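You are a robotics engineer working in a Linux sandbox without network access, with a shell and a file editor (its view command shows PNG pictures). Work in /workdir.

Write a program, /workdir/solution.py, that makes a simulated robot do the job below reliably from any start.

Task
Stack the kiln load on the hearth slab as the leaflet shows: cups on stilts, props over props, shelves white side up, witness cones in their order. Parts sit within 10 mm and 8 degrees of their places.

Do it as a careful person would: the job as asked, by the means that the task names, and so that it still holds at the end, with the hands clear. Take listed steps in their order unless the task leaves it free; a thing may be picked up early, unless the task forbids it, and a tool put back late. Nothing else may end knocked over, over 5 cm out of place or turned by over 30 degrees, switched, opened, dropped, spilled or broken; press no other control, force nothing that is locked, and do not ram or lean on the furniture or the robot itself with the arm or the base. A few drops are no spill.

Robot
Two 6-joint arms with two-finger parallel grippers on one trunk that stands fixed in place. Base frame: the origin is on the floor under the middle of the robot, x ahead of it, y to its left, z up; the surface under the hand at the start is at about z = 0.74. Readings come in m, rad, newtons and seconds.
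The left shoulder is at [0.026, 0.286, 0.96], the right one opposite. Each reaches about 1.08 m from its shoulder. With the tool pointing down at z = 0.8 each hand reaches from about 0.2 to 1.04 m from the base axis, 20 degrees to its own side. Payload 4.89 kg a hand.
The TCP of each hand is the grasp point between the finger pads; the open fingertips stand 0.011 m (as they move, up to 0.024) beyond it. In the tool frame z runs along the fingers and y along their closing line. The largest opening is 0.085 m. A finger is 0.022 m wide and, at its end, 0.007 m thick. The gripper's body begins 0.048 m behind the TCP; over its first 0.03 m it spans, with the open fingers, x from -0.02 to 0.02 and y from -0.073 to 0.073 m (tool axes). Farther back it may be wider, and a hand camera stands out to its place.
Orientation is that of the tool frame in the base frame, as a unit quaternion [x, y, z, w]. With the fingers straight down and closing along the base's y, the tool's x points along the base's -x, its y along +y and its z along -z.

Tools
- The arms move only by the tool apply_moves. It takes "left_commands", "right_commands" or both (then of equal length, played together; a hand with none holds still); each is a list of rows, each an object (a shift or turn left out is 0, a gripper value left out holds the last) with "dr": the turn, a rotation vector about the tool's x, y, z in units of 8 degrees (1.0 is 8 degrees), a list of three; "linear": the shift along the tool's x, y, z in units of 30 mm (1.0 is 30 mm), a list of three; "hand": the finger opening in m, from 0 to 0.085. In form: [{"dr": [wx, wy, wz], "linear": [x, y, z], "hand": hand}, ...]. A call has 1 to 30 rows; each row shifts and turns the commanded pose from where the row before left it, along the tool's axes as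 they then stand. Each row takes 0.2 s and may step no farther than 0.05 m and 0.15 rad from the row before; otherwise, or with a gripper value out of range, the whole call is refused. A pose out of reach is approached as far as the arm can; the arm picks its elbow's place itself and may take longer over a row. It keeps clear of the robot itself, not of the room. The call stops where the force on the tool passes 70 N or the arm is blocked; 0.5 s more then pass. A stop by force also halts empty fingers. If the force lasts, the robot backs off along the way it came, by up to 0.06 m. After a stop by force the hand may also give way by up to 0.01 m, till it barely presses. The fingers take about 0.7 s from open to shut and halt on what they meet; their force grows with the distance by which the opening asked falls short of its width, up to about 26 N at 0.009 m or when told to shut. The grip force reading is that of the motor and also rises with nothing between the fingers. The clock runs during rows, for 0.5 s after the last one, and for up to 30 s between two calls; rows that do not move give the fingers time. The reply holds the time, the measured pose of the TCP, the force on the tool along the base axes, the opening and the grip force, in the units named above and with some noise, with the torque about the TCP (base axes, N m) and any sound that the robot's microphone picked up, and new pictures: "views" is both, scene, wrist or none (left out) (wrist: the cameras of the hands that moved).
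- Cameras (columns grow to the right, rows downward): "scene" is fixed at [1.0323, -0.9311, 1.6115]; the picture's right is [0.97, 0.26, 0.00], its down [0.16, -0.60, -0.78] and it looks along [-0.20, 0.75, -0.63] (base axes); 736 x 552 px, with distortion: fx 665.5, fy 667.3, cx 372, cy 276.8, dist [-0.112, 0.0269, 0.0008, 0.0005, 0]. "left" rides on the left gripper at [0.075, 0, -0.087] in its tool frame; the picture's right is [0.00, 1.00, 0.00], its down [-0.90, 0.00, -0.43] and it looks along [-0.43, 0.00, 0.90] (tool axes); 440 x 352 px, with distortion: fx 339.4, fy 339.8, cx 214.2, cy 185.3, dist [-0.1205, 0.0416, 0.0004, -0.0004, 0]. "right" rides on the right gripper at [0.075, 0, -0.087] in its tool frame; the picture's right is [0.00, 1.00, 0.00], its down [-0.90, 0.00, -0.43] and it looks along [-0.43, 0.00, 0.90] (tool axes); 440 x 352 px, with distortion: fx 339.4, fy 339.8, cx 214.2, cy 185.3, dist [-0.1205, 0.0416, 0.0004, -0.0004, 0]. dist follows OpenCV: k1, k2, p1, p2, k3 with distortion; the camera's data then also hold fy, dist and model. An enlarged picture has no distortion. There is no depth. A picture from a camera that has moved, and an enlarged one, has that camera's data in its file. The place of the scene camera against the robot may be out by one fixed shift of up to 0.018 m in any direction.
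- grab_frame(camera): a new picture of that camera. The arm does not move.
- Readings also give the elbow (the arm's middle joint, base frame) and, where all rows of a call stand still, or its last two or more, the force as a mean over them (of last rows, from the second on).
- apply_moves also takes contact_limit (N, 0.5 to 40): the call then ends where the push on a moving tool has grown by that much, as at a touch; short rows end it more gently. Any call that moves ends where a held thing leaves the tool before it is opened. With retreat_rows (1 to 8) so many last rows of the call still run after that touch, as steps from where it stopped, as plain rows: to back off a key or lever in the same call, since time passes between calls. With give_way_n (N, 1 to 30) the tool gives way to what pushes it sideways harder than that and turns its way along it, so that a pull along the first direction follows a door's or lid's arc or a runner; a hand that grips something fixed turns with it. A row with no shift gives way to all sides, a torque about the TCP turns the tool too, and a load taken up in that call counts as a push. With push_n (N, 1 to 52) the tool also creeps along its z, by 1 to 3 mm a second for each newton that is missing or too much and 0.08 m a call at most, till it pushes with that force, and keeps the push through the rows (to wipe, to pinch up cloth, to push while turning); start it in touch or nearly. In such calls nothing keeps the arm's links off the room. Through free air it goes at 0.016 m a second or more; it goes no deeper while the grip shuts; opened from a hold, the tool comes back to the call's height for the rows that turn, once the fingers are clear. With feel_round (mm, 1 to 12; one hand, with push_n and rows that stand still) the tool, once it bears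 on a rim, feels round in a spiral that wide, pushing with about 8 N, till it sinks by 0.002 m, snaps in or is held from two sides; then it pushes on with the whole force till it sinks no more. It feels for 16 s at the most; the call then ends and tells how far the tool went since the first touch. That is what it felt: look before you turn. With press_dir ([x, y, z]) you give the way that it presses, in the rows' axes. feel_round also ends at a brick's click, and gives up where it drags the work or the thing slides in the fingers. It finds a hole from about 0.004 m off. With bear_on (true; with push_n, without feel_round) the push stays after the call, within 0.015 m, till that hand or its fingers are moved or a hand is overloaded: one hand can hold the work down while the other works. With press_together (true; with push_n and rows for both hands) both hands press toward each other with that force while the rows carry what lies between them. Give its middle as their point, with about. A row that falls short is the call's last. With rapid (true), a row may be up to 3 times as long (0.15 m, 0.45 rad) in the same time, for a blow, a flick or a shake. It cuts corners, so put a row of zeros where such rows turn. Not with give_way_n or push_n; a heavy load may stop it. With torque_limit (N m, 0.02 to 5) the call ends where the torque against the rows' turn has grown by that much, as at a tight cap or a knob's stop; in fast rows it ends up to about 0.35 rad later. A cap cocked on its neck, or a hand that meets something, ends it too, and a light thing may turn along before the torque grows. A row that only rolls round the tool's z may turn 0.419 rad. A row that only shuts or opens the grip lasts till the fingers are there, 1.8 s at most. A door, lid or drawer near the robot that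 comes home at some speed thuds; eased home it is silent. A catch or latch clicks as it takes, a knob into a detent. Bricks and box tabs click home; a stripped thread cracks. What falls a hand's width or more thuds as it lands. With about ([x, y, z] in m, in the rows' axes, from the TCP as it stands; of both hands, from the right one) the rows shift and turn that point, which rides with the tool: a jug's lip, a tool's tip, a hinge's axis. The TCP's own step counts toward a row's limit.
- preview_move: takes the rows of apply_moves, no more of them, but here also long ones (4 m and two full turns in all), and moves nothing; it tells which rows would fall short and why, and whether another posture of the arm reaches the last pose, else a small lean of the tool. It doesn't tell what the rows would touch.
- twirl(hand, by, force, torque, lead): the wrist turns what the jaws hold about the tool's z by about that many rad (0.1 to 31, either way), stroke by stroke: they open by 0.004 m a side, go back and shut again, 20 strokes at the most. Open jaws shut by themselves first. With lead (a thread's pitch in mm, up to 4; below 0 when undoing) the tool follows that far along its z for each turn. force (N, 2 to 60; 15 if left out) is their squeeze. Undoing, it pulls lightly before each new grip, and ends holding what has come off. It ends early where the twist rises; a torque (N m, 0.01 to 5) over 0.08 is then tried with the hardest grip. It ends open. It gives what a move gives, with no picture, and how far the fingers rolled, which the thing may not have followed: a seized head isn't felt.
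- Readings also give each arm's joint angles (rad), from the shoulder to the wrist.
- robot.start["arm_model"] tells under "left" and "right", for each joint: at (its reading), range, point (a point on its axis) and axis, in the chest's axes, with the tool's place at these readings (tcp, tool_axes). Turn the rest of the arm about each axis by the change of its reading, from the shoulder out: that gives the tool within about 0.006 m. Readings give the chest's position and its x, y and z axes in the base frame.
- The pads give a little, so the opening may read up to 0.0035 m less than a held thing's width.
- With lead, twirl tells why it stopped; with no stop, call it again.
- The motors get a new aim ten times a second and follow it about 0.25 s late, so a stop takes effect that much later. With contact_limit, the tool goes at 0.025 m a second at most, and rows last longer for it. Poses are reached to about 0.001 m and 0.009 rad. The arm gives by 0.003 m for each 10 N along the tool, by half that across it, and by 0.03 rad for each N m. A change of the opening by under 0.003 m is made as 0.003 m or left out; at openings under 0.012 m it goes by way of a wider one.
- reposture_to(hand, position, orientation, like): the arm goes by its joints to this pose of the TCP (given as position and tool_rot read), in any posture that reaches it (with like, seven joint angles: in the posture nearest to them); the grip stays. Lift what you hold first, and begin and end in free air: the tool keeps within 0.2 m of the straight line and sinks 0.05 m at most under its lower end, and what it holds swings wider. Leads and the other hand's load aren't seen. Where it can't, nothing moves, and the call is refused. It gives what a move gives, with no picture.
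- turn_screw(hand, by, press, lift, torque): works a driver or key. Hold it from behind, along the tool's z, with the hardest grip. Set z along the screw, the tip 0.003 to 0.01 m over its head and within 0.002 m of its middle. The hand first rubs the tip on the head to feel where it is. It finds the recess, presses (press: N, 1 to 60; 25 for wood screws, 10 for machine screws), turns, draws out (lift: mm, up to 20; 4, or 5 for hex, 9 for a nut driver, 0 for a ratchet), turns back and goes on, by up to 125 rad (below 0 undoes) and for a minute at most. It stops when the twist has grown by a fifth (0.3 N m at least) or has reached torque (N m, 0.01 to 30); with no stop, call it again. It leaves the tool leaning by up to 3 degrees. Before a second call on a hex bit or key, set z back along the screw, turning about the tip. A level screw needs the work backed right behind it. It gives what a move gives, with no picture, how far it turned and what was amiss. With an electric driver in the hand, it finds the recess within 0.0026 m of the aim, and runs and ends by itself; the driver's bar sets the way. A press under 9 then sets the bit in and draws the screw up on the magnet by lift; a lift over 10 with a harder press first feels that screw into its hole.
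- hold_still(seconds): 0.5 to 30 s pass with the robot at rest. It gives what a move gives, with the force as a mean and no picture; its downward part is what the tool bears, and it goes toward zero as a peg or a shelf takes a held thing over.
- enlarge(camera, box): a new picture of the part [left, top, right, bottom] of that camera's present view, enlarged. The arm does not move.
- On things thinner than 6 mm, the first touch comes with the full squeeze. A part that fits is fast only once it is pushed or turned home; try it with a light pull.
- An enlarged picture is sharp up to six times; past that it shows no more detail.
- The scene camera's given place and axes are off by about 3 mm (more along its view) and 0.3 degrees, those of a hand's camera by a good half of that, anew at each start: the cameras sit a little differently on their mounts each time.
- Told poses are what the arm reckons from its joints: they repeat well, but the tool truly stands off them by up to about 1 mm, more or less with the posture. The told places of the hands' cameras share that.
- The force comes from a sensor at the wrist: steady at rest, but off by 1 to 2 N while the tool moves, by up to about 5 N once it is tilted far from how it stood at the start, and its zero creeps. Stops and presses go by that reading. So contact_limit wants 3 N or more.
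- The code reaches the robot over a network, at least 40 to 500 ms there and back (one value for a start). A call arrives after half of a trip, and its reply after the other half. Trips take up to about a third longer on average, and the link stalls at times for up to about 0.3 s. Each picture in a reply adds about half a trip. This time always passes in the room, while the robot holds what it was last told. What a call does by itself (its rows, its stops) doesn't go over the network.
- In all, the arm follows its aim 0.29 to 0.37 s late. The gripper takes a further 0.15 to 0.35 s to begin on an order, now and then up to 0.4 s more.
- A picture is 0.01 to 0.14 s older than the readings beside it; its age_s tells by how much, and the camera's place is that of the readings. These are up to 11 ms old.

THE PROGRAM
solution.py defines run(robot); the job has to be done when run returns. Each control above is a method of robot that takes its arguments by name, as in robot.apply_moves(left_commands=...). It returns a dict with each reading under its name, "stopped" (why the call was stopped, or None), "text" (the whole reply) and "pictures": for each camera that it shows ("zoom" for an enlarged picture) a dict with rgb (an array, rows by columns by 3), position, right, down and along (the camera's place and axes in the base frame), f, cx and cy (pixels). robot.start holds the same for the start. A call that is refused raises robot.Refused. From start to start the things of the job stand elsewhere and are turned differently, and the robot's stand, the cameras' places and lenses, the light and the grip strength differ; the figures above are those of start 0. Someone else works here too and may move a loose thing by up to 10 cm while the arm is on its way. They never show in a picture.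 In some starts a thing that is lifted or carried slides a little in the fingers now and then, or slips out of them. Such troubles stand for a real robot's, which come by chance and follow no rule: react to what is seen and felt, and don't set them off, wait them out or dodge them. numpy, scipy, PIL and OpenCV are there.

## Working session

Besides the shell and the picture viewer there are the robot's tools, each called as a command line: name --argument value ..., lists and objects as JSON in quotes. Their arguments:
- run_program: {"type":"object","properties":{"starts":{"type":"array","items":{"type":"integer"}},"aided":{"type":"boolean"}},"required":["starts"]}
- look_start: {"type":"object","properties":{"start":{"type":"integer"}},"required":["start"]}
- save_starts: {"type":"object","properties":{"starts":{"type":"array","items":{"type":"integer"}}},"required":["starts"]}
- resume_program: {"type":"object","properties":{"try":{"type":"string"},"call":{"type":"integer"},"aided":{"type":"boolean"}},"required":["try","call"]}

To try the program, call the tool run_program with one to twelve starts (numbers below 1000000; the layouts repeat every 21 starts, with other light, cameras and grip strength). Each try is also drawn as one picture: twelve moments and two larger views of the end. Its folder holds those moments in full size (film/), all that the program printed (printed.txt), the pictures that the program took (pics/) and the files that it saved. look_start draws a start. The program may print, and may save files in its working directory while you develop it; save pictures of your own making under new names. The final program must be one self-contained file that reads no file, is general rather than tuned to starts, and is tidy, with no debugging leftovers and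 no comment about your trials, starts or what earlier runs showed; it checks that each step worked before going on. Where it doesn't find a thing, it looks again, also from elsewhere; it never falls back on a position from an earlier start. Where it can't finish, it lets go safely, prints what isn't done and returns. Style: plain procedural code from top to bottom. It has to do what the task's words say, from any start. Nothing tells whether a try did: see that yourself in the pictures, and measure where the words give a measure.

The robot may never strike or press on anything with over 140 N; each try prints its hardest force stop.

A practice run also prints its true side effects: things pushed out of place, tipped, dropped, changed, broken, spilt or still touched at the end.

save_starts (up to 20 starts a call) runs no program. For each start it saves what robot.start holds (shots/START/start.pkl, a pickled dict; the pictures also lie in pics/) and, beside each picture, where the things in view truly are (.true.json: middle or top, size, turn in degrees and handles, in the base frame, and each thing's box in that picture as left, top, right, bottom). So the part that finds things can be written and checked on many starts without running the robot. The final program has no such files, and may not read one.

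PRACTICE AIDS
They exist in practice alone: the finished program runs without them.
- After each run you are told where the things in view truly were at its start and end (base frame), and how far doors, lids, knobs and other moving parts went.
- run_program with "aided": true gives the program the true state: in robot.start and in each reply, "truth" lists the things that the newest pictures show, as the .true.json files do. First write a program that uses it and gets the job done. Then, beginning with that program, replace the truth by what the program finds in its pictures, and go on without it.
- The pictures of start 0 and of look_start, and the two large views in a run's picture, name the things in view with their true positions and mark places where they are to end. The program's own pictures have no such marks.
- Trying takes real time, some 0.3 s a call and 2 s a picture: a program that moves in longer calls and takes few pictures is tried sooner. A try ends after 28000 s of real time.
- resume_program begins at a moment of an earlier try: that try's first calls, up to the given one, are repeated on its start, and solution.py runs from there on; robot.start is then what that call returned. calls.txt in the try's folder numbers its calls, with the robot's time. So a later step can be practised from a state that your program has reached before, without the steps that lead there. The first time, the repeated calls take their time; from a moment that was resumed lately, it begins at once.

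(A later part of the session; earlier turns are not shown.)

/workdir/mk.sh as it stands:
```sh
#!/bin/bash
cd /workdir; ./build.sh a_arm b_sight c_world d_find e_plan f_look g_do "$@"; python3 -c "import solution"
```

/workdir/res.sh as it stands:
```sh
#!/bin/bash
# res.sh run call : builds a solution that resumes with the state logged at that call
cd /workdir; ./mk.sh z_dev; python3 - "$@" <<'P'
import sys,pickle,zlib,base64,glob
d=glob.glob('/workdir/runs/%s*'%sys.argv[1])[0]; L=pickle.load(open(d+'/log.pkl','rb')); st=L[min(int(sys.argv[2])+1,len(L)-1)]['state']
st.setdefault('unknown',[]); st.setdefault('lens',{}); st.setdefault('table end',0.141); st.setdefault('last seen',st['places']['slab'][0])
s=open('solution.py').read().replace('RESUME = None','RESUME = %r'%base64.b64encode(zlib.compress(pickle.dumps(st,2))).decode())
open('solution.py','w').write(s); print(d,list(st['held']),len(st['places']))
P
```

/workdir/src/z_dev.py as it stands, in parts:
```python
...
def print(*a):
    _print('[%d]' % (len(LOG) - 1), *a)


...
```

```bash
cd /workdir && cat src/d_find.py src/e_plan.py
```

```text
# ---------------------------------------------------------------- finding the things

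RESTING = np.array([0.01, 0.01, 0.0, 0.0, 0.0, 0.3])
IN_RACK = np.array([0.005, 0.02, 0.001, 0.002, 0.02, 0.03])
SHELVES = ('first shelf', 'second shelf')


def turned_by_pins(p, R, pictures):
    """A stilt's axes, turned so that its pins lie on the dark spots."""
    turns = R @ about(2, np.radians(np.arange(-60, 60, 2)))
    near = np.concatenate([PINS + offset for offset in ring(0.0008, 0, 4)])
    light = sum(sampled(picture['tones'], project(picture, carried(p, turns, near)))[..., 0].mean(1) * picture['f']
                for picture in pictures)
    return turns[light.argmin()]


def settled(name, p, R, pictures, bodies, play, every_turn=False, contrast=0.7):
    """The fit of a resting thing near that pose: its place, its axes, how sure it is and how much of it shows."""
    form, colour = form_of(name), KINDS[name][1]
    turns = {'slab': (0, 90, 180, 270), 'holder': (0, 180), 'cone': (0, 20, 40, 60, -40, -20)}.get(kind(name), (0,))
    slack = RESTING * [1, 1, 1, 1, 1, form['folds'] > 0 and kind(name) != 'stilt']
    fits = [fit(form, colour, p, R @ about(2, np.radians(turn)), pictures, slack, bodies, play)
            for turn in (turns if every_turn else turns[:1])]
    p, R, quality, visible = max(fits, key=lambda found: found[2])
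    if kind(name) == 'stilt':
        R = turned_by_pins(p, R, pictures)
    if colour:
        quality *= np.clip(support(form, colour, p[None], R[None], pictures, bodies)[0] / contrast, 0, 1)
    return p, R, quality, visible


def sightings(name, pictures, bodies, play=0.004, **how):
    """Places where a thing like this one shows, the surest first."""
    found = []
    for p, R, _ in search(form_of(name), KINDS[name][1], pictures, bodies, **how):
        p, R, quality, _ = settled(name, p, R, pictures, bodies, play, every_turn=True)
        found.append((quality, p, R))
    return sorted(found, key=lambda sighting: -sighting[0])


def white_side_out(p, R, pictures, bodies):
    """A shelf's pose, turned over if need be so that its z leaves the white face."""
    patch = np.array([[x, y, 0] for x in (-0.06, -0.03, 0, 0.03, 0.06) for y in (-0.06, -0.03, 0, 0.03, 0.06)])
    over = (p + R[:, 2] * form_of(SHELVES[0])['height'], R @ about(0, np.pi))
    vote = 0.0
    for picture in pictures:
        for sign, (origin, axes) in ((1, (p, R)), (-1, over)):
            points = carried(origin, axes, patch)
            pixels = project(picture, points)
            facing = np.maximum(unit(points - picture['eye']) @ axes[:, 2] - 0.08, 0)
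            shown = sampled(picture['free'], pixels) * ~hidden(picture['eye'], points, bodies)
            vote += sign * np.sum(facing * shown * np.sign(sampled(picture['hsv'], pixels)[:, 1] - 0.33))
    return (p, R) if vote >= 0 else over


def fit_shelves(places, pictures, play):
    """Fits the shelves that stand in the rack, and puts the rack under them. Gives the worse fit's quality."""
    R, qualities = places['rack'][1], []
    for name in SHELVES:
        *places[name], quality, _ = fit(SHAPES['shelf'], None, *places[name], pictures, IN_RACK,
                                        thing_bodies([name], places), play, R)
        qualities.append(quality)
    middle = np.mean([body_of(name, *places[name])['centre'] for name in SHELVES], axis=0)
    places['rack'] = (np.r_[middle[:2], TABLE], R)
    return min(qualities)


def find_shelves(pictures):
    places = state['places']
    for p, R, _ in search(SHAPES['rack'], 'tan', pictures, thing_bodies(), most=3):
        if R[:, 0] @ (places['slab'][0] - p) > 0:
            R = R @ about(2, np.pi)
        trial = dict(places, rack=(p, R))
        trial.update({name: (p + R @ (slot - [0.0045, 0, 0]), R @ ON_EDGE) for name, slot in zip(SHELVES, RACK_SLOTS)})
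        fit_shelves(trial, pictures, 0.014)
        if fit_shelves(trial, pictures, 0.005) > 0.5:
            places['rack'] = trial['rack']
            for name in SHELVES:
                places[name] = white_side_out(*trial[name], pictures, thing_bodies([name], trial))
            return


def find_fixtures(pictures):
    """Looks in the pictures for the slab, the leaflet and the rack with the shelves, as far as they are not known."""
    places = state['places']
    large = {'slab': {'most': 2, 'play': 0.006},
             'leaflet': {'most': 2, 'play': 0.015, 'lean': LEAFLET_LEAN, 'turns': (-1.4, -0.2)}}
    for _ in range(3):
        for name in [name for name in large if name not in places]:
            for score, p, R in sightings(name, pictures, thing_bodies(), **large[name])[:1]:
                if score > 0.4:
                    places[name] = settled(name, p, R, pictures, thing_bodies(), 0.005)[:2]
        if 'rack' not in places and 'slab' in places:
            find_shelves(pictures)


def refit_fixtures(pictures):
    places = state['places']
    places['leaflet'] = settled('leaflet', *places['leaflet'], pictures, thing_bodies(['leaflet']), 0.005)[:2]
    fit_shelves(places, pictures, 0.005)


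def find_parts(pictures):
    """Looks in the pictures for each small part whose place is not known."""
    places = state['places']
    lost = [name for name in LOAD if name not in places and name not in SHELVES]
    found = [(*sighting, look) for look, name in {KINDS[name]: name for name in lost}.items()
             for sighting in sightings(name, pictures, thing_bodies(), most=3 + 2 * list(KINDS.values()).count(look))]
    for score, p, R, look in sorted(found, key=lambda sighting: -sighting[0]):
        name = next((name for name in lost if KINDS[name] == look and name not in places), None)
        middle = p + R[:, 2] * SHAPES[look[0]]['height'] / 2
        if name and score > 0.5 and all(distance(body, middle) > 0.004 for body in thing_bodies()):
            places[name] = (p, R)


def map_table(pictures):
    """Finds the table's left end, and puts low boxes round whatever else lies on it."""
    step = 0.003
    grid = np.stack(np.meshgrid(np.arange(0.06, 1.07, step), np.arange(0.13, 0.9, step), [TABLE]), -1)[:, :, 0]
    points, bodies = grid @ BENCH.T, thing_bodies()
    views, bare = np.zeros(grid.shape[:2]), np.zeros(grid.shape[:2])
    for picture in pictures:
        pixels = project(picture, points)
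        shown = (sampled(picture['free'], pixels) > 0) & ~hidden(picture['eye'], points + 0.004 * UP, bodies)
        views += shown
        bare += shown * sampled(colour_map(picture, 'grey'), pixels)
    share = bare.sum(0) / (views.sum(0) + 1e-9)
    k = np.argmax(share > 0.5)
    state['table end'] = grid[0, k, 0] - step * (share[k] - 0.5) / (share[k] - share[k - 1])
    taken = (views > 0) & (bare < 0.25 * views) & (grid[..., 0] > state['table end'] + 0.006)
    for body in bodies:
        taken &= distance(body, points) > 0.008
    taken = cv2.morphologyEx(taken.astype(np.uint8), cv2.MORPH_OPEN, np.ones((3, 3), np.uint8))
    state['clutter'] = []
    for outline in cv2.findContours(taken, cv2.RETR_EXTERNAL, cv2.CHAIN_APPROX_SIMPLE)[0]:
        middle, size, angle = cv2.minAreaRect(outline)
        if size[0] * size[1] * step ** 2 > 0.00015:
            centre = BENCH @ np.r_[grid[0, 0, :2] + step * np.array(middle), TABLE + 0.009]
            half = np.r_[step * (np.array(size) + 1) / 2, 0.009]
            state['clutter'].append(solid(centre, BENCH @ about(2, np.radians(angle)), half, margin=0.02))


def calibrate(hand, pictures):
    """Finds how a hand's camera sits on its mount, from pictures of the slab that it took from all sides."""
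    p, R = state['places']['slab']
    stiffness = 1 / np.array([0.01, 0.01, 0.05] + [0.002] * 3 + [0.003] * 3) ** 2
    for blur in 0.006 * NARROWING:
        H, g = np.diag(stiffness), -stiffness * np.r_[0, 0, 0, state['mount'][hand]]
        p[2] = TABLE
        for picture in pictures:
            points, push, found, weight = edge_errors(SHAPES['slab'], 'cream', p, R, picture,
                                                      thing_bodies(['slab']), blur)[:4]
            tool = picture['tool'][1]
            J = np.c_[push[:, :2], np.cross(points - p, push)[:, 2],
                      -push @ tool, -np.cross(points - picture['eye'], push) @ tool]
            H, g = H + J.T @ (J * weight[:, None]), g + J.T @ (found * weight)
        step = np.linalg.solve(H, g)
        p, R = p + np.r_[step[:2], 0], about(2, step[2]) @ R
        state['mount'][hand] += step[3:]
        for picture in pictures:
            remount(picture)
    return p, R


# ---------------------------------------------------------------- planning

# The leaflet's steps in their order: each part's place on the slab (the slab's frame, from its underside).
LOAD = {
    'first stilt': (*STILT_SPOTS[0], 0.03), 'second stilt': (*STILT_SPOTS[1], 0.03),
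    'blue cup': (*STILT_SPOTS[0], 0.043), 'green cup': (*STILT_SPOTS[1], 0.043),
    'first tall prop': (*PROP_SPOTS[0], 0.03), 'second tall prop': (*PROP_SPOTS[1], 0.03),
    'third tall prop': (*PROP_SPOTS[2], 0.03),
    'first shelf': (0, 0, 0.095), 'holder': (0, -0.0115, 0.104),
    'yellow cone': (-0.027, -0.0115, 0.107), 'pink cone': (0, -0.0115, 0.107), 'purple cone': (0.027, -0.0115, 0.107),
    'first short prop': (*PROP_SPOTS[0], 0.104), 'second short prop': (*PROP_SPOTS[1], 0.104),
    'third short prop': (*PROP_SPOTS[2], 0.104),
    'second shelf': (0, 0, 0.154), 'dish': (0, -0.01, 0.163),
}
# Parts that go by where another part truly stands.
SEATS = {'blue cup': 'first stilt', 'green cup': 'second stilt',
         'yellow cone': 'holder', 'pink cone': 'holder', 'purple cone': 'holder'}
# How each kind is held: its width, the heights of the fingers' lowest corner and of their contact,
# how far the grip is told to shut past the width, and the degrees between the turns that suit it.
GRIPS = {
    'stilt': (0.034, 0.0025, 0.006, 0.009, 10), 'cup': (0.0494, 0.014, 0.031, 0.006, 10),
    'tall prop': (0.026, 0.028, 0.046, 0.01, 10), 'short prop': (0.026, 0.015, 0.033, 0.01, 10),
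    'holder': (0.027, 0.003, 0.007, 0.01, 180), 'cone': (1.5 * CONE_FOOT, 0.005, 0.008, 0.01, 60),
    'dish': (0.0584, 0.005, 0.019, 0.007, 10), 'shelf': (0.009, 0, 0, 0.009, 90),
}
SPARE = 0.014
AWKWARD = 4.0
TUCKED = np.array([0.3, -0.9, 2.0, 1.1, 1.57, 0.3])


def goal_of(name, places):
    seat = SEATS.get(name)
    if seat and in_place(seat, places):
        return joined(*places[seat], np.subtract(LOAD[name], LOAD[seat]), np.eye(3))
    return joined(*places['slab'], LOAD[name], np.eye(3))


def in_place(name, places):
    if name not in places:
        return False
    p, R = joined(*inverted(*goal_of(name, places)), *places[name])
    folds = form_of(name)['folds']
    twist = wrap(heading(R[:, 0]), 2 * np.pi / folds) if folds else 0.0
    return np.linalg.norm(p) < (0.004 if name in SEATS else 0.005) and R[2, 2] > 0.997 and abs(twist) < np.radians(5.5)


def to_do():
    return [name for name in LOAD if not in_place(name, state['places'])]


def open_width(name):
    return GRIPS[kind(name)][0] + SPARE


def joined(p, R, q, S):
    """The pose (q, S), given in the frame (p, R), in the base frame."""
    return p + np.einsum('...ij,...j->...i', R, q), R @ S


def inverted(p, R):
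    return -R.T @ p, R.T


def grasps(name):
    """Tool poses in a thing's frame, by kind of grasp and by turn round the thing, and what each kind costs."""
    width, low, contact, _, step = GRIPS[kind(name)]
    turns = about(2, np.radians(np.arange(0, 360, step)))
    found = []
    if kind(name) == 'shelf':
        for aside, skew, depth, side in product(np.arange(-4, 5) * 0.012, np.radians(np.arange(-60, 61, 10)),
                                                (0.012, 0.005, -0.002), (-1, 1)):
            R = pointing(np.pi / 2 + skew, np.pi / 2) @ about(2, side * np.pi / 2)
            found.append(([aside, -0.08, width / 2] + min(depth, 0.04 - 0.02 * np.tan(abs(skew))) * R[:, 2], R,
                          (aside / 0.03) ** 2 + skew ** 2 + 50 * (0.012 - depth)))
    else:
        for tilt in np.radians([0, 12, -12, 24, -24, 35, -35, 45, -45, 55, -55, -65, -75, -82]):
            R, height = pointing(0.0, tilt), low + 0.011 * np.sin(abs(tilt))
            past = np.clip((contact - height) * np.tan(abs(tilt)), min(0.008, 0.013 * abs(tilt)), 0.014)
            for depth, risk in [(past, 0.0), (0.003, 1.0)][:1 + (abs(tilt) > 0.7)]:
                found.append(([np.sign(tilt) * depth, 0, height] - fingertip(width) * R[:, 2], R, 0.8 * tilt ** 2 + risk))
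    p, R, cost = (np.array(column) for column in zip(*found))
    p, R = joined(0, turns, p[:, None], R[:, None])
    if kind(name) == 'cone':
        p += CONE_FOOT / 4 * turns[..., 1] * np.resize([1, -1], len(turns))[:, None]
    return p, R, cost


def held_balls(name, p, R):
    """Small balls all through a thing that has this pose in the tool frame."""
    body = body_of(name, np.zeros(3), np.eye(3))
    points = np.array(list(product(*(np.linspace(-h, h, int(h / 0.01) + 2) for h in body['half']))))
    if body['round']:
        points[:, :2] /= np.maximum(1, np.hypot(*points[:, :2].T) / body['half'][0])[:, None]
    return np.c_[carried(p, R, points + body['centre']), np.full(len(points), 0.001)]


def strain(q):
    """What it costs to pass through joint angles near those at which the arm moves badly."""
    near = np.stack([0.6 - q[..., 2], 0.55 - np.abs(q[..., 4]), np.abs(q[..., 5]) - 2.6, np.abs(q[..., 4]) - 2.5])
    return 6 * (np.maximum(near, 0) ** 2).max(-1).sum(0)


def surroundings(hand, name, places):
    """The bodies round a thing that a hand is to move, and which of them are loose parts on the table."""
    bodies = room() + other_arm(hand, TUCKED) + state['clutter'] + thing_bodies([name], places)
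    return bodies, np.array([body.get('name') in LOAD and body['centre'][2] < TABLE + 0.034 for body in bodies])


def stances(hand, name, place, grasp, bodies, loose, clearance):
    """For grasps of a thing at a place: the tool's poses, whether its wrist is flipped, what it costs to come along
    the fingers and to leave upward, and which of the bodies are in the way. Only loose things may be."""
    in_socket = kind(name) == 'cone' and place[0][2] > TABLE + 0.05
    flipped = kind(name) == 'shelf' and place[1][2, 2] > 0.7
    p, R = joined(*place, *grasp)
    shifts = [0.004 * UP, 0.004 * UP - 0.03 * R[..., 2], -0.07 * R[..., 2], 0.025 * UP, 0.05 * UP]
    q, ok = inverse(hand, np.stack([p + in_socket * 0.006 * UP + shift for shift in shifts], -2),
                    R[..., None, :, :], flipped)
    ok = ok.all(-1)
    least = np.zeros(ok.shape + (len(bodies),))
    if ok.any():
        least[ok] = gaps(*arm_balls(hand, q[ok], gripper_balls(open_width(name))), bodies, 0.02).min(-2)
    cost = strain(q) + 2 * ((1 - np.maximum(least, clearance) / 0.02) ** 2).sum(-1)
    cost += in_socket * 6 * (0.15 - R[..., 2, 0]) ** 2
    if kind(name) == 'shelf':
        cost += (np.sum(np.cross(p + 0.008 * R[..., 2] - place[0], UP) * R[..., 1], -1) / 0.02) ** 2
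    blocked = least < clearance
    cost = np.where(ok & ~(blocked & ~loose).any(-1), cost + 3 * blocked.sum(-1), np.inf)
    return p, R, flipped, cost, blocked


def best_plan(name, goal, places, hand_there=None):
    """The cheapest way to take a thing from its place to the goal, by either hand or by one that is already there.

    A plan names the loose things that would have to be moved out of its way. The fingers can turn a cone a little.
    """
    p, R, cost = grasps(name)
    turns = p.shape[1]
    period = max(1, turns // (form_of(name)['folds'] or turns))
    alike = (np.arange(turns)[:, None] - np.arange(turns)) % period == 0
    best, clearance = {'cost': np.inf, 'blockers': []}, 0.003 if hand_there else 0.005
    for hand, twist in product([hand_there] if hand_there else HANDS, (0, 0.3, -0.3) if kind(name) == 'cone' else (0,)):
        extra = 0.8 * (hand == 'left') + 10 * abs(twist)
        if best['cost'] < extra:
            continue
        bodies, loose = surroundings(hand, name, places)
        place = (places[name][0], places[name][1] @ about(2, twist))
        tool, axes, flipped, taking, hits = stances(hand, name, place, (p, R), bodies, loose, clearance)
        leaving, more_hits = stances(hand, name, goal, (p, R), bodies, loose, clearance)[3:]
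        if hand_there:
            taking += 0.5 * np.linalg.norm(axes - pose(hand)[1], axis=(-1, -2))
        total = np.where(alike, extra + cost[:, None, None] + taking[:, :, None] + leaving[:, None], np.inf)
        k, i, j = np.unravel_index(total.argmin(), total.shape)
        if total[k, i, j] < best['cost']:
            best = {'cost': total[k, i, j], 'name': name, 'goal': goal, 'hand': hand, 'grasp': (p[k, i], R[k, i]),
                    'stance': (tool[k, i], axes[k, i], flipped), 'back': -axes[k, i, :, 2], 'width': open_width(name),
                    'blockers': [bodies[n]['name'] for n in np.flatnonzero(hits[k, i] | more_hits[k, j])]}
    return best


def cramped_plan(name, earlier=None):
    """A plan to draw a round thing out of a cramped corner, found by trial or by improving on an earlier one.

    The trials vary the fingers' heading and tilt, how high and how far in their tips are, the heading of the way in,
    and how far off the middle the thing stands till the fingers shut.
    """
    width, lowest = GRIPS[kind(name)][:2]
    low = np.array([0.0, -1.4, lowest + 0.011, 0.002, -0.35])
    high = np.array([1.6, 1.4, max(form_of(name)['height'] - 0.013, low[2]), 0.012, 0.35])
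    best = {'cost': np.inf, 'blockers': []}
    for hand, flipped, aside in [earlier['how']] if earlier else product(HANDS, (False, True), (0.0, 0.008)):
        bodies, loose = surroundings(hand, name, state['places'])
        spread = width + 0.01 + 2 * aside
        x = earlier['trial'][None] if earlier else chance.uniform(low, high, (1200, 5))
        for scatter in (0.1, 0.07, 0.05, 0.03, 0.02, 0.01, 0.005, 0.0)[4 * bool(earlier):]:
            R = pointing(x[:, 0] + np.pi * (x[:, 1] < 0), x[:, 1])
            ahead, left = np.moveaxis(about(2, x[:, 0]), -1, 0)[:2]
            p = state['places'][name][0] + x[:, 2:3] * UP + x[:, 3:4] * ahead - fingertip(width) * R[..., 2]
            back = -pointing(x[:, 0] + x[:, 4], np.abs(x[:, 1]))[..., 2]
            way = [d * back for d in (0, 0.015, 0.04, 0.07, 0.11)] + [d * back + 0.006 * UP for d in (0, 0.027, 0.055)]
            q, ok = inverse(hand, np.stack(way, 1) + (p + aside * left)[:, None], R[:, None], flipped)
            ok = ok.all(1)
            if not ok.any():
                break
            least = np.zeros((len(x), len(bodies)))
            least[ok] = gaps(*arm_balls(hand, q[ok], gripper_balls(spread)), bodies, 0.02).min(1)
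            nearness = np.where(least > 0, np.exp(-np.abs(least) / 0.005), 1 - least / 0.005)
            cost = np.where(ok, strain(q) + 4 * np.where(loose, np.minimum(nearness, 0.3), nearness)[:, 1:].sum(1)
                            + nearness[:, 0] + 60 * (0.012 - x[:, 3] + aside) + 0.7 * flipped, np.inf)
            order = np.argsort(cost)[:8]
            k = order[0]
            if cost[k] < best['cost'] and least[k, ~loose].min() > -0.001:
                best = {'cost': cost[k], 'name': name, 'goal': None, 'hand': hand, 'back': back[k], 'width': spread,
                        'grasp': joined(*inverted(*state['places'][name]), p[k], R[k]),
                        'stance': (p[k] + aside * left[k], R[k], flipped), 'how': (hand, flipped, aside), 'trial': x[k],
                        'blockers': [bodies[n]['name'] for n in np.flatnonzero(loose & (least[k] < 0.006))],
                        'gaps': {str(bodies[n].get('name', n)): round(float(1000 * least[k, n]), 1) for n in np.flatnonzero(least[k] < 0.015)}}
            x = np.repeat(x[order], 120 // len(order), 0)
            x = np.clip(x + chance.normal(0, scatter, x.shape) * (high - low) * (np.arange(len(x)) > 0)[:, None], low, high)
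    return best


def free_spots(away_from):
    """Spots on the table with room round them, clear of the shelves' way to the slab and of that point."""
    spots = np.array(list(product(np.arange(0.26, 0.9, 0.02), np.arange(0.18, 0.56, 0.02), [TABLE]))) @ BENCH.T
    room_round = np.min([distance(body, spots + 0.008 * UP) for body in state['clutter'] + thing_bodies()], 0)
    far = np.linalg.norm((spots - away_from)[:, :2], axis=1)
    cost = (far - 40 * np.minimum(room_round, 0.09)
            + 10 * np.maximum(0.42 - np.linalg.norm(spots - state['places']['slab'][0], axis=1), 0))
    cost[(far < 0.06) | (room_round < 0.05)] = np.inf
    while np.isfinite(cost.min()):
        spot = spots[cost.argmin()]
        cost[np.linalg.norm(spots - spot, axis=1) < 0.07] = np.inf
        yield spot


def plan_aside(name):
    """A plan that takes a thing to a place on the table from which it can go on well, with the cost of both."""
    places, best = state['places'], {'cost': np.inf, 'blockers': []}
    turns = np.radians({0: [0], 3: [0, 40, 80]}.get(form_of(name)['folds'], [0, 90, 180, 270]))
    for rank, spot in enumerate(islice(free_spots(places[name][0]), 10)):
        for place in ((spot, about(2, turn)) for turn in turns):
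            plan = best_plan(name, place, places)
            if plan['cost'] < best['cost']:
                later = places_at_turn(name) | {name: place}
                plan['cost'] += best_plan(name, goal_of(name, later), later)['cost'] + 0.3 * rank
                best = min(best, plan, key=lambda option: option['cost'])
        if best['cost'] < AWKWARD + rank or rank == 2 and best['cost'] == np.inf:
            break
    if best['cost'] > AWKWARD + 1 and GRIPS[kind(name)][4] == 10:
        return min(best, cramped_plan(name), key=lambda option: option['cost'])
    return best


def places_at_turn(name):
    """Where things will be when it is this part's turn."""
    later = dict(state['places'])
    for earlier in list(LOAD)[:list(LOAD).index(name)]:
        if not in_place(earlier, later):
            later[earlier] = goal_of(earlier, later)
    return later


def next_plan(name):
    """The next move toward this step: the part to its place, or first that part or another to a handier one.

    Before a shelf goes on, parts that would be awkward to take beside it are moved too.
    """
    plan = None
    for part in to_do()[::-1] if name == SHELVES[0] else [name]:
        if part == name or part not in SHELVES:
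            later = places_at_turn(part)
            plan = best_plan(part, goal_of(part, later), later)
            aside = plan_aside(part) if part not in SHELVES and plan['cost'] > AWKWARD else plan
            if aside['cost'] + 2 < plan['cost']:
                plan = aside
                break
    for _ in range(3):
        if plan['blockers']:
            plan = plan_aside(plan['blockers'][0])
    if plan['blockers'] or not np.isfinite(plan['cost']):
        raise RuntimeError('no hand can get at the ' + name)
    return plan
```

```bash
cd /workdir && cat src/f_look.py src/g_do.py src/z_dev.py
```

```text
# ---------------------------------------------------------------- getting about

# The arm's joints on either side of the wrist's stretched-out posture, with the fingers level and inward.
CROSSING = {'right': np.array([0.0, 0.45, 1.5, 1.95 - np.pi / 2, 0.3, np.pi / 2]),
            'left': np.array([0.35, 0.45, 1.5, 1.95 - np.pi / 2, 0.3, np.pi / 2])}


def checked(reply):
    if reply['stopped']:
        raise RuntimeError('a move was stopped: %s' % reply['stopped'])
    return reply


def hand_balls(hand, width=0.0):
    """Balls that cover a hand, opened at least this wide, and what it holds."""
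    balls = gripper_balls(max(width, opening(hand)))
    return np.concatenate([balls, held_balls(*state['held'][hand])]) if hand in state['held'] else balls


def cross(hand):
    """Passes the stretched-out posture of the wrist, which rows cannot."""
    q = CROSSING[hand] * [1, 1, 1, 1, np.sign(joints(hand)[4]), np.sign(joints(hand)[5])]
    travel(hand, q)
    q[4] = -q[4]
    p, R = forward(hand, q)[:2]
    checked(noted(state['robot'].reposture_to(hand=hand, position=list(p), like=list(np.insert(q, 2, 0)),
                                              orientation=list(Rotation.from_matrix(R).as_quat()))))


def travel(hand, q, width=None, **options):
    """Takes an arm to these joint angles by a free way, and sets its opening to the width."""
    if q[4] * joints(hand)[4] < 0:
        cross(hand)
    way = find_way(hand, joints(hand), q, hand_balls(hand, width or 0.0), obstacles(hand))
    if way is None:
        raise RuntimeError('the %s arm has no free way' % hand)
    return checked(follow(hand, way, 0.7 if hand in state['held'] else 1.0, width, **options))


def shift_to(hand, p, R=None, step=0.01, **options):
    return checked(straight(hand, p, R, step, **options))


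def backed_off(hand, stance, direction, least, width=0.0):
    """Joint angles at least that far from a stance, and as far as it takes to be well clear of everything."""
    p, R, flipped = stance
    q, ok = inverse(hand, p + np.arange(least, 0.115, 0.01)[:, None] * direction, R, flipped)
    q = q[:max(1, np.argmin(np.r_[ok, False]))]
    return q[np.argmax(np.minimum(arm_gap(hand, q, hand_balls(hand, width), obstacles(hand)), 0.018))]


def back_off(hand, direction, least, **options):
    q = backed_off(hand, (*pose(hand), joints(hand)[4] < 0), direction, least)
    return shift_to(hand, forward(hand, q)[0], **options)


def park(hand):
    if np.abs(joints(hand) - TUCKED).max() > 0.05:
        travel(hand, TUCKED)


# ---------------------------------------------------------------- looking

# What the first pictures look at (bench frame), from how far, how steeply, and toward which heading.
SURVEY = [((0.85, 0.42, 0.74), 0.48, 65, 30), ((0.89, 0.66, 0.83), 0.42, 50, 45), ((0.8, 0.66, 0.83), 0.42, 60, 15),
          ((0.55, 0.78, 0.87), 0.58, 42, 45), ((0.56, 0.66, 0.74), 0.42, 70, 45), ((0.29, 0.69, 0.74), 0.45, 65, 60),
          ((0.3, 0.45, 0.74), 0.48, 70, 45), ((0.55, 0.4, 0.74), 0.48, 70, 45)]
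# Where small and large things may stand while their places are not known.
LOW_ZONE = solid(BENCH @ [0.6, 0.53, 0.76], BENCH, [0.48, 0.41, 0.06])
HIGH_ZONES = [solid(BENCH @ [0.62, 0.82, 0.88], BENCH, [0.3, 0.12, 0.16]),
              solid(BENCH @ [0.85, 0.62, 0.82], BENCH, [0.15, 0.2, 0.1])]


def picture_of(hand):
    """The view of a hand's camera, from the last reply if that has one."""
    if hand not in state['reply'].get('pictures', {}):
        noted(state['robot'].grab_frame(camera=hand))
    return prepared(state['reply']['pictures'][hand], hand)


def enlarged(hand, points):
    """A new, enlarged picture of the part of a hand's view that shows these points."""
    lens = state['lens'][hand]
    pixels = project(lens, carried(*lens['tool'], carried(*inverted(*pose(hand)), points))) - BORDER
    half = FRAME / 2 * np.clip(((1.1 * np.ptp(pixels, axis=0) + 24) / FRAME).max(), 0.17, 0.99)
    middle = np.clip((pixels.min(0) + pixels.max(0)) / 2, half, FRAME - half)
    reply = state['robot'].enlarge(camera=hand, box=[int(v) for v in np.r_[middle - half, middle + half]])
    return prepared(reply['pictures']['zoom'], hand)


def viewpoints(hand, target, away, slope, bearing, but=()):
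    """Joint angles from which the hand's camera sees the target, about that steeply and toward that heading."""
    yaw, tilt = (a.ravel() for a in np.meshgrid(np.radians(np.arange(0, 360, 15)), np.radians(np.arange(-50, 41, 5))))
    R = pointing(yaw, tilt)
    sight = R @ about(1, 0.08 - CAMERA_LEAN) @ UP
    q, ok = inverse(hand, target - away * sight - R @ CAMERA_PLACE, R)
    ok &= (q[:, 2] > 0.35) & ~hidden(target, target - away * sight, thing_bodies(but))
    wanted = about(2, np.radians(bearing)) @ about(1, np.radians(90 + slope)) @ UP
    cost = 3 * np.linalg.norm(sight - wanted, axis=1) + 0.5 * np.abs(wrap(yaw - np.radians(bearing)))
    bodies = obstacles(hand)
    for k in np.argsort(cost):
        if ok[k] and arm_gap(hand, q[k], gripper_balls(WIDEST), bodies) > 0.03:
            yield q[k]


def view(hand, target, away, slope, bearing, but=KINDS):
    """Takes the hand's camera to where it sees the target. Gives a list of that one picture, or an empty one."""
    if joints(hand)[4] < 0:
        cross(hand)
    for q in islice(viewpoints(hand, target, away, slope, bearing, but), 6):
        if find_way(hand, joints(hand), q, gripper_balls(WIDEST), obstacles(hand)):
            travel(hand, q, WIDEST, views='wrist')
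            return [picture_of(hand)]
    return []


def survey(attempt):
    """Pictures from all over the table, from other places at each attempt."""
    side = (0, 1, -1)[attempt % 3]
    park('left')
    return [picture for target, away, slope, bearing in SURVEY
            for picture in view('right', BENCH @ np.add(target, [0.05 * side, 0.04 * side, 0]), away, slope, bearing + 25 * side)]


def unseen():
    return [name for name in KINDS if name not in state['places'] and name not in held_names()]


def held_names():
    return [name for name, *_ in state['held'].values()]


def get_to_know():
    """Finds the things on the table and how the cameras sit. Till then the arms keep high above it."""
    state['unknown'], pictures, close = [LOW_ZONE] + HIGH_ZONES, [], []
    for attempt in range(3):
        pictures += survey(attempt)
        find_fixtures(pictures)
        if all(name in state['places'] for name in ('slab', 'leaflet', 'rack')):
            break
    else:
        raise RuntimeError('the slab, the leaflet or the rack was not found')
    state['unknown'] = [LOW_ZONE]
    for hand in HANDS[::-1]:
        park(other(hand))
        middle = state['places']['slab'][0] + 0.03 * UP
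        close = [picture for bearing in (20, 110, 200, -70) for picture in view(hand, middle, 0.3, 65, bearing)]
        state['places']['slab'] = calibrate(hand, close)
    for picture in pictures:
        remount(picture)
    refit_fixtures(pictures)
    pictures += close
    for attempt in (1, 2, 3):
        find_parts(pictures)
        if not unseen() or attempt == 3:
            break
        pictures += survey(attempt)
    map_table(pictures)
    state['unknown'] = []


def look_for():
    """Looks for the parts whose places are not known: round where they were last, then all over the table."""
    state['unknown'], pictures = [LOW_ZONE], []
    park('left')
    for attempt in range(4):
        if attempt < 2:
            pictures += [picture for bearing in ((15, 75), (-45, 135))[attempt]
                         for picture in view('right', state['last seen'], 0.36, 70 - 5 * attempt, bearing)]
        else:
            pictures = pictures[:4] + survey(attempt + 1)
        find_parts(pictures)
        print('   looked', attempt, unseen())  #D
        if not unseen():
            break
    state['unknown'] = []


# ---------------------------------------------------------------- measuring from close by

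IN_HAND = np.array([0.006, 0.0003, 0.006, 0.003, 0.15, 0.003])
SHELF_IN_HAND = np.array([0.01, 0.002, 0.01, 0.05, 0.15, 0.05])
SHELF_AT_REST = np.array([0.004, 0.004, 0.002, 0.02, 0.02, 0.04])


def forget(name, why):
    state['last seen'] = state['places'].pop(name)[0]
    raise RuntimeError('the %s %s' % (name, why))


def look_closely(hand, name):
    """Measures where a thing in front of the hand's camera stands. Tells whether it is there."""
    picture, bodies = picture_of(hand), thing_bodies([name])
    p, R = state['places'][name]
    if name in SHELVES:
        p, R, quality, _ = fit(form_of(name), None, p, R, [picture], SHELF_AT_REST, bodies, 0.004)
    else:
        p, R, quality, _ = settled(name, p, R, [picture], bodies, 0.004, contrast=0.25)
        if kind(name) in ('cone', 'stilt', 'holder') and quality > 0.3:
            zoom = enlarged(hand, carried(p, R, form_of(name)['rough']))
            p, R, quality, _ = settled(name, p, R, [zoom], bodies, 0.001, every_turn=True, contrast=0.25)
    print('  look %.2f' % quality, (p - state['places'][name][0]) * 1000, np.degrees(turn_vector(R @ state['places'][name][1].T)))  #D
    if quality > 0.4:
        state['places'][name] = (p, R)
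    return quality > 0.4


def look_at_held(hand):
    """Measures whether the thing has slid in the fingers."""
    name, *grip = state['held'][hand]
    tool = pose(hand)
    p, R = joined(*tool, *grip)
    if name in SHELVES:
        pictures, slack = view(other(hand), p, 0.36, 55, -10, ()), SHELF_IN_HAND
    else:
        picture = picture_of(hand)
        pictures, slack = [dict(picture, free=picture['inside'])], IN_HAND
    at, axes, quality, _ = fit(form_of(name), KINDS[name][1], p, R, pictures, slack, (), 0.005, tool[1])
    slid = np.linalg.norm(at - p) > 0.0025 or np.linalg.norm(turn_vector(axes @ R.T)) > 0.05
    print('  held %.2f' % quality, slid, (at - p) @ tool[1] * 1000, np.degrees(turn_vector(axes @ R.T)) @ tool[1], 'open %.1f' % (1000 * opening(hand)))  #D
    if quality > 0.4 and (slid or name in SHELVES):
        state['held'][hand] = (name, *joined(*inverted(*tool), at, axes))


# ---------------------------------------------------------------- taking

def set_grip(hand, width):
    return send(hand, [{'hand': float(np.clip(width, 0, WIDEST))}] + [{}] * 4)


def grips(hand, name):
    """Whether the fingers stand as they do round this thing."""
    width, _, _, squeeze, _ = GRIPS[kind(name)]
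    return width - squeeze + 0.0015 < opening(hand) < width + 0.003


def approach(plan):
    """Goes to where the hand sees the thing from close by, and gives the plan for where it truly stands."""
    name, hand = plan['name'], plan['hand']
    park(other(hand))
    for _ in range(3):
        travel(hand, backed_off(hand, plan['stance'], plan['back'], 0.07, plan['width']), plan['width'], views='wrist')
        if not look_closely(hand, name):
            forget(name, 'is not where it was')
        earlier = plan
        plan = cramped_plan(name, plan) if 'trial' in plan else best_plan(name, plan['goal'], state['places'], hand)
        if plan['blockers'] or plan['cost'] == np.inf:
            raise RuntimeError('the way to the %s is not free' % name)
        if max(np.abs(a - b).max() / limit for a, b, limit in zip(plan['stance'], earlier['stance'], (0.012, 0.15))) < 1:
            break
    else:
        travel(hand, backed_off(hand, plan['stance'], plan['back'], 0.07, plan['width']), plan['width'])
    return plan


def take(plan):
    name, hand, (p, R, _) = plan['name'], plan['hand'], plan['stance']
    width, _, _, squeeze, _ = GRIPS[kind(name)]
    shift_to(hand, p + 0.055 * plan['back'], R)
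    shift_to(hand, p, R, 0.005, contact_limit=8)
    missed_by = (p - pose(hand)[0]) @ R * [1, 0, 1]
    set_grip(hand, width - squeeze)
    print('  grip %.1f %.1f' % (1000 * opening(hand), reading(hand, 'grip_force')), (pose(hand)[0] - p) @ R * 1000)  #D
    if not grips(hand, name):
        set_grip(hand, plan['width'])
        raise RuntimeError('the fingers missed the ' + name)
    at, axes = inverted(*plan['grasp'])
    state['held'][hand] = (name, at + missed_by, axes)
    del state['places'][name]
    if 'trial' in plan:
        shift_to(hand, p + 0.006 * UP, R, 0.003)
        shift_to(hand, p + 0.006 * UP + 0.055 * plan['back'], R, 0.005)
        back_off(hand, plan['back'], 0.04)
    else:
        back_off(hand, UP, 0.02)


# ---------------------------------------------------------------- setting down

def stance_for(hand, goal):
    """The best pose of the tool that puts the held thing at the goal, or None where there is no room for any."""
    name, *grip = state['held'][hand]
    folds = form_of(name)['folds'] or 36
    grasp = joined(0, about(2, 2 * np.pi * np.arange(folds) / folds), *inverted(*grip))
    p, R, flipped, cost, blocked = stances(hand, name, goal, grasp, *surroundings(hand, name, state['places']), 0.001)
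    cost = np.where(blocked.any(-1), np.inf, cost + 0.4 * np.linalg.norm(R - pose(hand)[1], axis=(1, 2)))
    return (p[cost.argmin()], R[cost.argmin()], flipped) if cost.min() < np.inf else None


def resting_place(hand):
    """A free place on the table for the held thing."""
    for spot, turn in product(islice(free_spots(pose(hand)[0]), 12), (0.0, np.pi / 2, np.pi, -np.pi / 2)):
        if stance_for(hand, (spot, about(2, turn))):
            return spot, about(2, turn)
    raise RuntimeError('there is no room to put the %s down' % state['held'][hand][0])


def downward(hand, millimetres):
    return [{'linear': list(pose(hand)[1].T @ -UP / 30)}] * millimetres


def touch_down(hand, p, R):
    """Lowers the tool through that pose till the held thing touches. Gives how far above the pose that was."""
    shift_to(hand, p + 0.02 * UP, R)
    if not straight(hand, p + 0.004 * UP, R, 0.004, contact_limit=6)['stopped']:
        send(hand, downward(hand, 10), contact_limit=3)
    still_holding(hand)
    return pose(hand)[0][2] - p[2]


def still_holding(hand):
    if not grips(hand, state['held'][hand][0]):
        raise RuntimeError('the %s has left the fingers' % state['held'][hand][0])


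def line_up(hand, p, R):
    """Brings the tool to just above that pose. It ends on small steps straight down, which it follows best."""
    lead = np.zeros(3)
    for _ in range(5):
        checked(send(hand, rows_between(*pose(hand), p + lead + 0.0045 * UP, R, 0.003) + [{}] + downward(hand, 3)))
        miss = (p - pose(hand)[0]) * [1, 1, 0]
        print('   line', miss * 1000, (pose(hand)[0] - p)[2] * 1000, np.degrees(turn_vector(R @ pose(hand)[1].T)))  #D
        if np.linalg.norm(miss) < 0.0002:
            break
        lead += 0.6 * miss


def sight_on_rim(hand, level):
    """Measures the holder and the held cone in one picture, and gives the tool's pose that has it over its socket.

    With the tool at that level the cone's foot is as high as the holder's top, so the two are measured alike.
    """
    name, *grip = state['held'][hand]
    tool, top = pose(hand), form_of('holder')['height']
    p, R = joined(*tool, *grip)
    holder = state['places']['holder']
    zoom = enlarged(hand, np.concatenate([carried(p, R, form_of(name)['rough']), carried(*holder, oblong(0.03, 0.0135, top))]))
    others = [body_of(name, p, R)] + thing_bodies(['holder'])
    *holder, sure, _ = fit(form_of('holder'), 'terracotta', *holder, [zoom], np.array([0.003, 0.003, 0.001, 0.003, 0.003, 0.05]), others, 0.002)
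    p[2] = holder[0][2] + top + tool[0][2] - level
    p, R, quality, _ = fit(form_of(name), KINDS[name][1], p, R, [dict(zoom, free=zoom['inside'])],
                           np.array([0.004, 0.002, 0.0, 0.05, 0.05, 0.05]), (), 0.002)
    socket = joined(*holder, np.r_[np.subtract(LOAD[name], LOAD['holder'])[:2], top], np.eye(3))
    turns = socket[1] @ about(2, np.radians([0, 120, 240]))
    turn = turns[np.einsum('nij,ij->n', turns, R).argmax()] @ R.T
    print('   rim %.2f %.2f' % (sure, quality), 'holder', (holder[0] - state['places']['holder'][0]) * 1000, 'cone', (p - joined(*tool, *grip)[0]) * 1000, 'to go', (socket[0] - p) * 1000, np.degrees(turn_vector(turn)))  #D
    if min(sure, quality) < 0.3:
        raise RuntimeError('the %s does not show over its socket' % name)
    state['held'][hand] = (name, *joined(*inverted(*tool), p, R))
    return socket[0] + turn @ (tool[0] - p), turn @ tool[1]


def insert(hand, p, R):
    """Sets a cone on the rim beside its socket, measures it there, and lowers it in."""
    rim = p + SOCKET_DEPTH * UP + 0.0035 * unit(R[:, 0] * [1, 1, 0])
    if not -0.0045 < touch_down(hand, rim, R) < 0.008:
        raise RuntimeError('the cone did not meet the holder')
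    level = pose(hand)[0][2]
    print('   level', (level - rim[2]) * 1000)  #D
    for _ in range(6):
        p, R = sight_on_rim(hand, level)
        shift_to(hand, pose(hand)[0] + 0.003 * UP)
        line_up(hand, p, R)
        send(hand, downward(hand, 8), contact_limit=3)
        still_holding(hand)
        print('   sunk', (p - pose(hand)[0]) * 1000, reading(hand, 'force'))  #D
        if p[2] - pose(hand)[0][2] > 0.0028:
            return
    raise RuntimeError('the cone does not go into its socket')


def let_go(hand, level):
    """Opens the fingers round a thing that rests at that level, and draws them back."""
    name, *grip = state['held'].pop(hand)
    p, R = joined(*pose(hand), *grip)
    state['places'][name] = (np.r_[p[:2], level], about(2, heading(R[:, 0])))
    set_grip(hand, open_width(name))
    back_off(hand, -pose(hand)[1][:, 2], 0.06, views='wrist')


def set_down(hand, goal):
    name = state['held'][hand][0]
    for look in (True, False):
        stance = stance_for(hand, goal)
        if stance is None:
            raise RuntimeError('the hand has no room to set the %s down' % name)
        if look:
            travel(hand, backed_off(hand, stance, UP, 0.025), views=None if name in SHELVES else 'wrist')
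            look_at_held(hand)
        elif np.abs(stance[1] - pose(hand)[1]).max() > 0.2:
            travel(hand, backed_off(hand, stance, UP, 0.025))
    if kind(name) == 'cone' and goal[0][2] > TABLE:
        insert(hand, *stance[:2])
    else:
        high = touch_down(hand, *stance[:2])
        print('  down %.1f' % (high * 1000), (pose(hand)[0] - stance[0])[:2] * 1000, reading(hand, 'force'))  #D
        if not -0.005 < high < 0.008:
            raise RuntimeError('the %s did not come to rest where it should' % name)
    let_go(hand, goal[0][2])
    if not look_closely(other(hand) if name in SHELVES else hand, name):
        forget(name, 'does not stand where it was set down')
    print('  off', (state['places'][name][0] - goal[0]) @ goal[1] * 1000, np.degrees(heading((goal[1].T @ state['places'][name][1])[:, 0])).round(1))  #D


# ---------------------------------------------------------------- the job

def get_clear():
    """After a trouble: notes what has left the fingers, and takes both hands off whatever is near them."""
    state['unknown'] = []
    for hand in HANDS:
        if hand in state['held'] and not grips(hand, state['held'][hand][0]):
            state['last seen'] = np.r_[pose(hand)[0][:2], TABLE]
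            del state['held'][hand]
        if arm_gap(hand, joints(hand), hand_balls(hand), obstacles(hand)) < 0.015:
            back_off(hand, UP if hand in state['held'] else -pose(hand)[1][:, 2], 0.02)


def advance(name, setbacks):
    """One move toward the step that sets this part in its place."""
    for hand in list(state['held']):
        goal = goal_of(name, state['places'])
        direct = state['held'][hand][0] == name and (setbacks < 3 or name in SHELVES) and stance_for(hand, goal)
        return set_down(hand, goal if direct else resting_place(hand))
    if unseen():
        look_for()
    if unseen():
        raise RuntimeError('the %s was not found' % unseen()[0])
    if name == to_do()[0]:
        plan = next_plan(name)
        print(plan['name'], plan['hand'], '%.1f' % plan['cost'], 'tilt %.0f' % np.degrees(np.arccos(-plan['stance'][1][2, 2] * 0.99999)), 'aside' if not plan['goal'] or plan['goal'][0][2] < 0.75 else '', plan.get('gaps', ''))  #D
        plan = approach(plan)
        take(plan)
        set_down(plan['hand'], plan['goal'] or resting_place(plan['hand']))


def attempt(action, *arguments):
    """Runs an action, and tells whether it went through."""
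    try:
        action(*arguments)
        return True
    except (RuntimeError, state['robot'].Refused) as trouble:
        print('Trouble:', trouble)
        return False


def run(robot):
    state.update({'robot': robot, 'places': {}, 'held': {}, 'clutter': [], 'unknown': [], 'grey': {}, 'lens': {},
                  'mount': {hand: np.zeros(6) for hand in HANDS}, 'table end': 0.2, 'last seen': BENCH @ [0.6, 0.5, TABLE]})
    noted(robot.start)
    if attempt(get_to_know):
        stack()


def stack():
    setbacks, moves = dict.fromkeys(LOAD, 0), 0
    while to_do() and moves < 70 and max(setbacks.values()) < 6:
        name, moves = to_do()[0], moves + 1
        if not attempt(advance, name, setbacks[name]):
            setbacks[name] += 1
            attempt(get_clear)
    for hand in HANDS:
        attempt(park, hand)
    print('Not done: ' + ', '.join(to_do()) if to_do() else 'The load is stacked.')


import pickle, time, copy, traceback, zlib, base64
RESUME = None
np.set_printoptions(precision=1, suppress=True, linewidth=200)
LOG = []


class Proxy:
    def __init__(self, robot):
        self.robot, self.start, self.Refused = robot, robot.start, robot.Refused
        self.log(robot.start, 'start')

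    def log(self, reply, name):
        LOG.append({k: (v if k != 'pictures' else sorted(v)) for k, v in reply.items() if k not in ('arm_model',)})
        LOG[-1]['call'] = name
        LOG[-1]['state'] = copy.deepcopy({k: v for k, v in state.items() if k not in ('robot', 'reply')})
        odd = [l for l in reply.get('text', '').split('\n') if 'leant' in l or 'sound' in l.lower() or 'heard' in l.lower()]
        if odd or reply.get('stopped') and 'contact' not in reply['stopped']:
            print('   !! call', len(LOG) - 1, reply.get('stopped'), odd)

    def __getattr__(self, name):
        def call(**k):
            reply = getattr(self.robot, name)(**k)
            self.log(reply, name)
            return reply
        return call


_run, _print = run, print


def print(*a):
    _print('[%d]' % (len(LOG) - 1), *a)


def run(robot):
    try:
        if robot.start['t'] > 1 and RESUME:
            state.update(pickle.loads(zlib.decompress(base64.b64decode(RESUME))), robot=Proxy(robot))
            noted(robot.start)
            stack()
        else:
            _run(Proxy(robot))
    except Exception:
        traceback.print_exc()
    finally:
        pickle.dump(LOG, open('log.pkl', 'wb'))
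        print('cpu', round(time.process_time(), 1), 't', LOG[-1].get('t'))
```

View /workdir/start0/pics/000_scene.png

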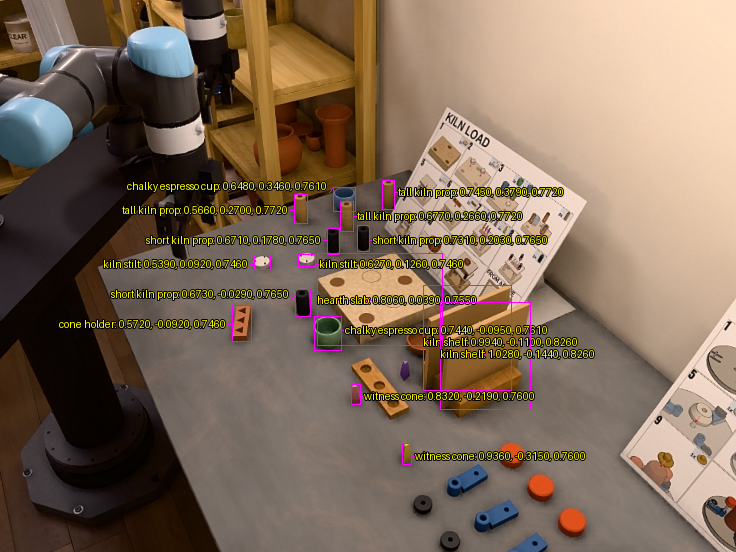

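```bash
cd /workdir && cat build.sh && ./res.sh 026 145; python3 -m pyflakes solution.py 2>&1 | head; python3 - <<'P'
import ast,builtins
src=open('/workdir/solution.py').read()
t=ast.parse(src)
import symtable
st=symtable.symtable(src,'s','exec')
top={s.get_name() for s in st.get_symbols() if s.is_assigned() or s.is_imported() or s.is_namespace()}
used=set()
def walk(tb):
    for s in tb.get_symbols():
        if s.is_referenced() and (s.is_global() or tb is st):
            used.add(s.get_name())
            if s.get_name() not in top and not hasattr(builtins,s.get_name()): print('undefined',s.get_name(),'in',tb.get_name())
    for c in tb.get_children(): walk(c)
walk(st)
print('unused',top-used)
P
```

```text
#!/bin/bash
# build.sh parts...
cd /workdir; for f in "$@"; do cat src/$f.py; done > solution.py
/workdir/runs/026_start1 [] 20
python3.13: No module named pyflakes
unused {'SOCKET'}
```

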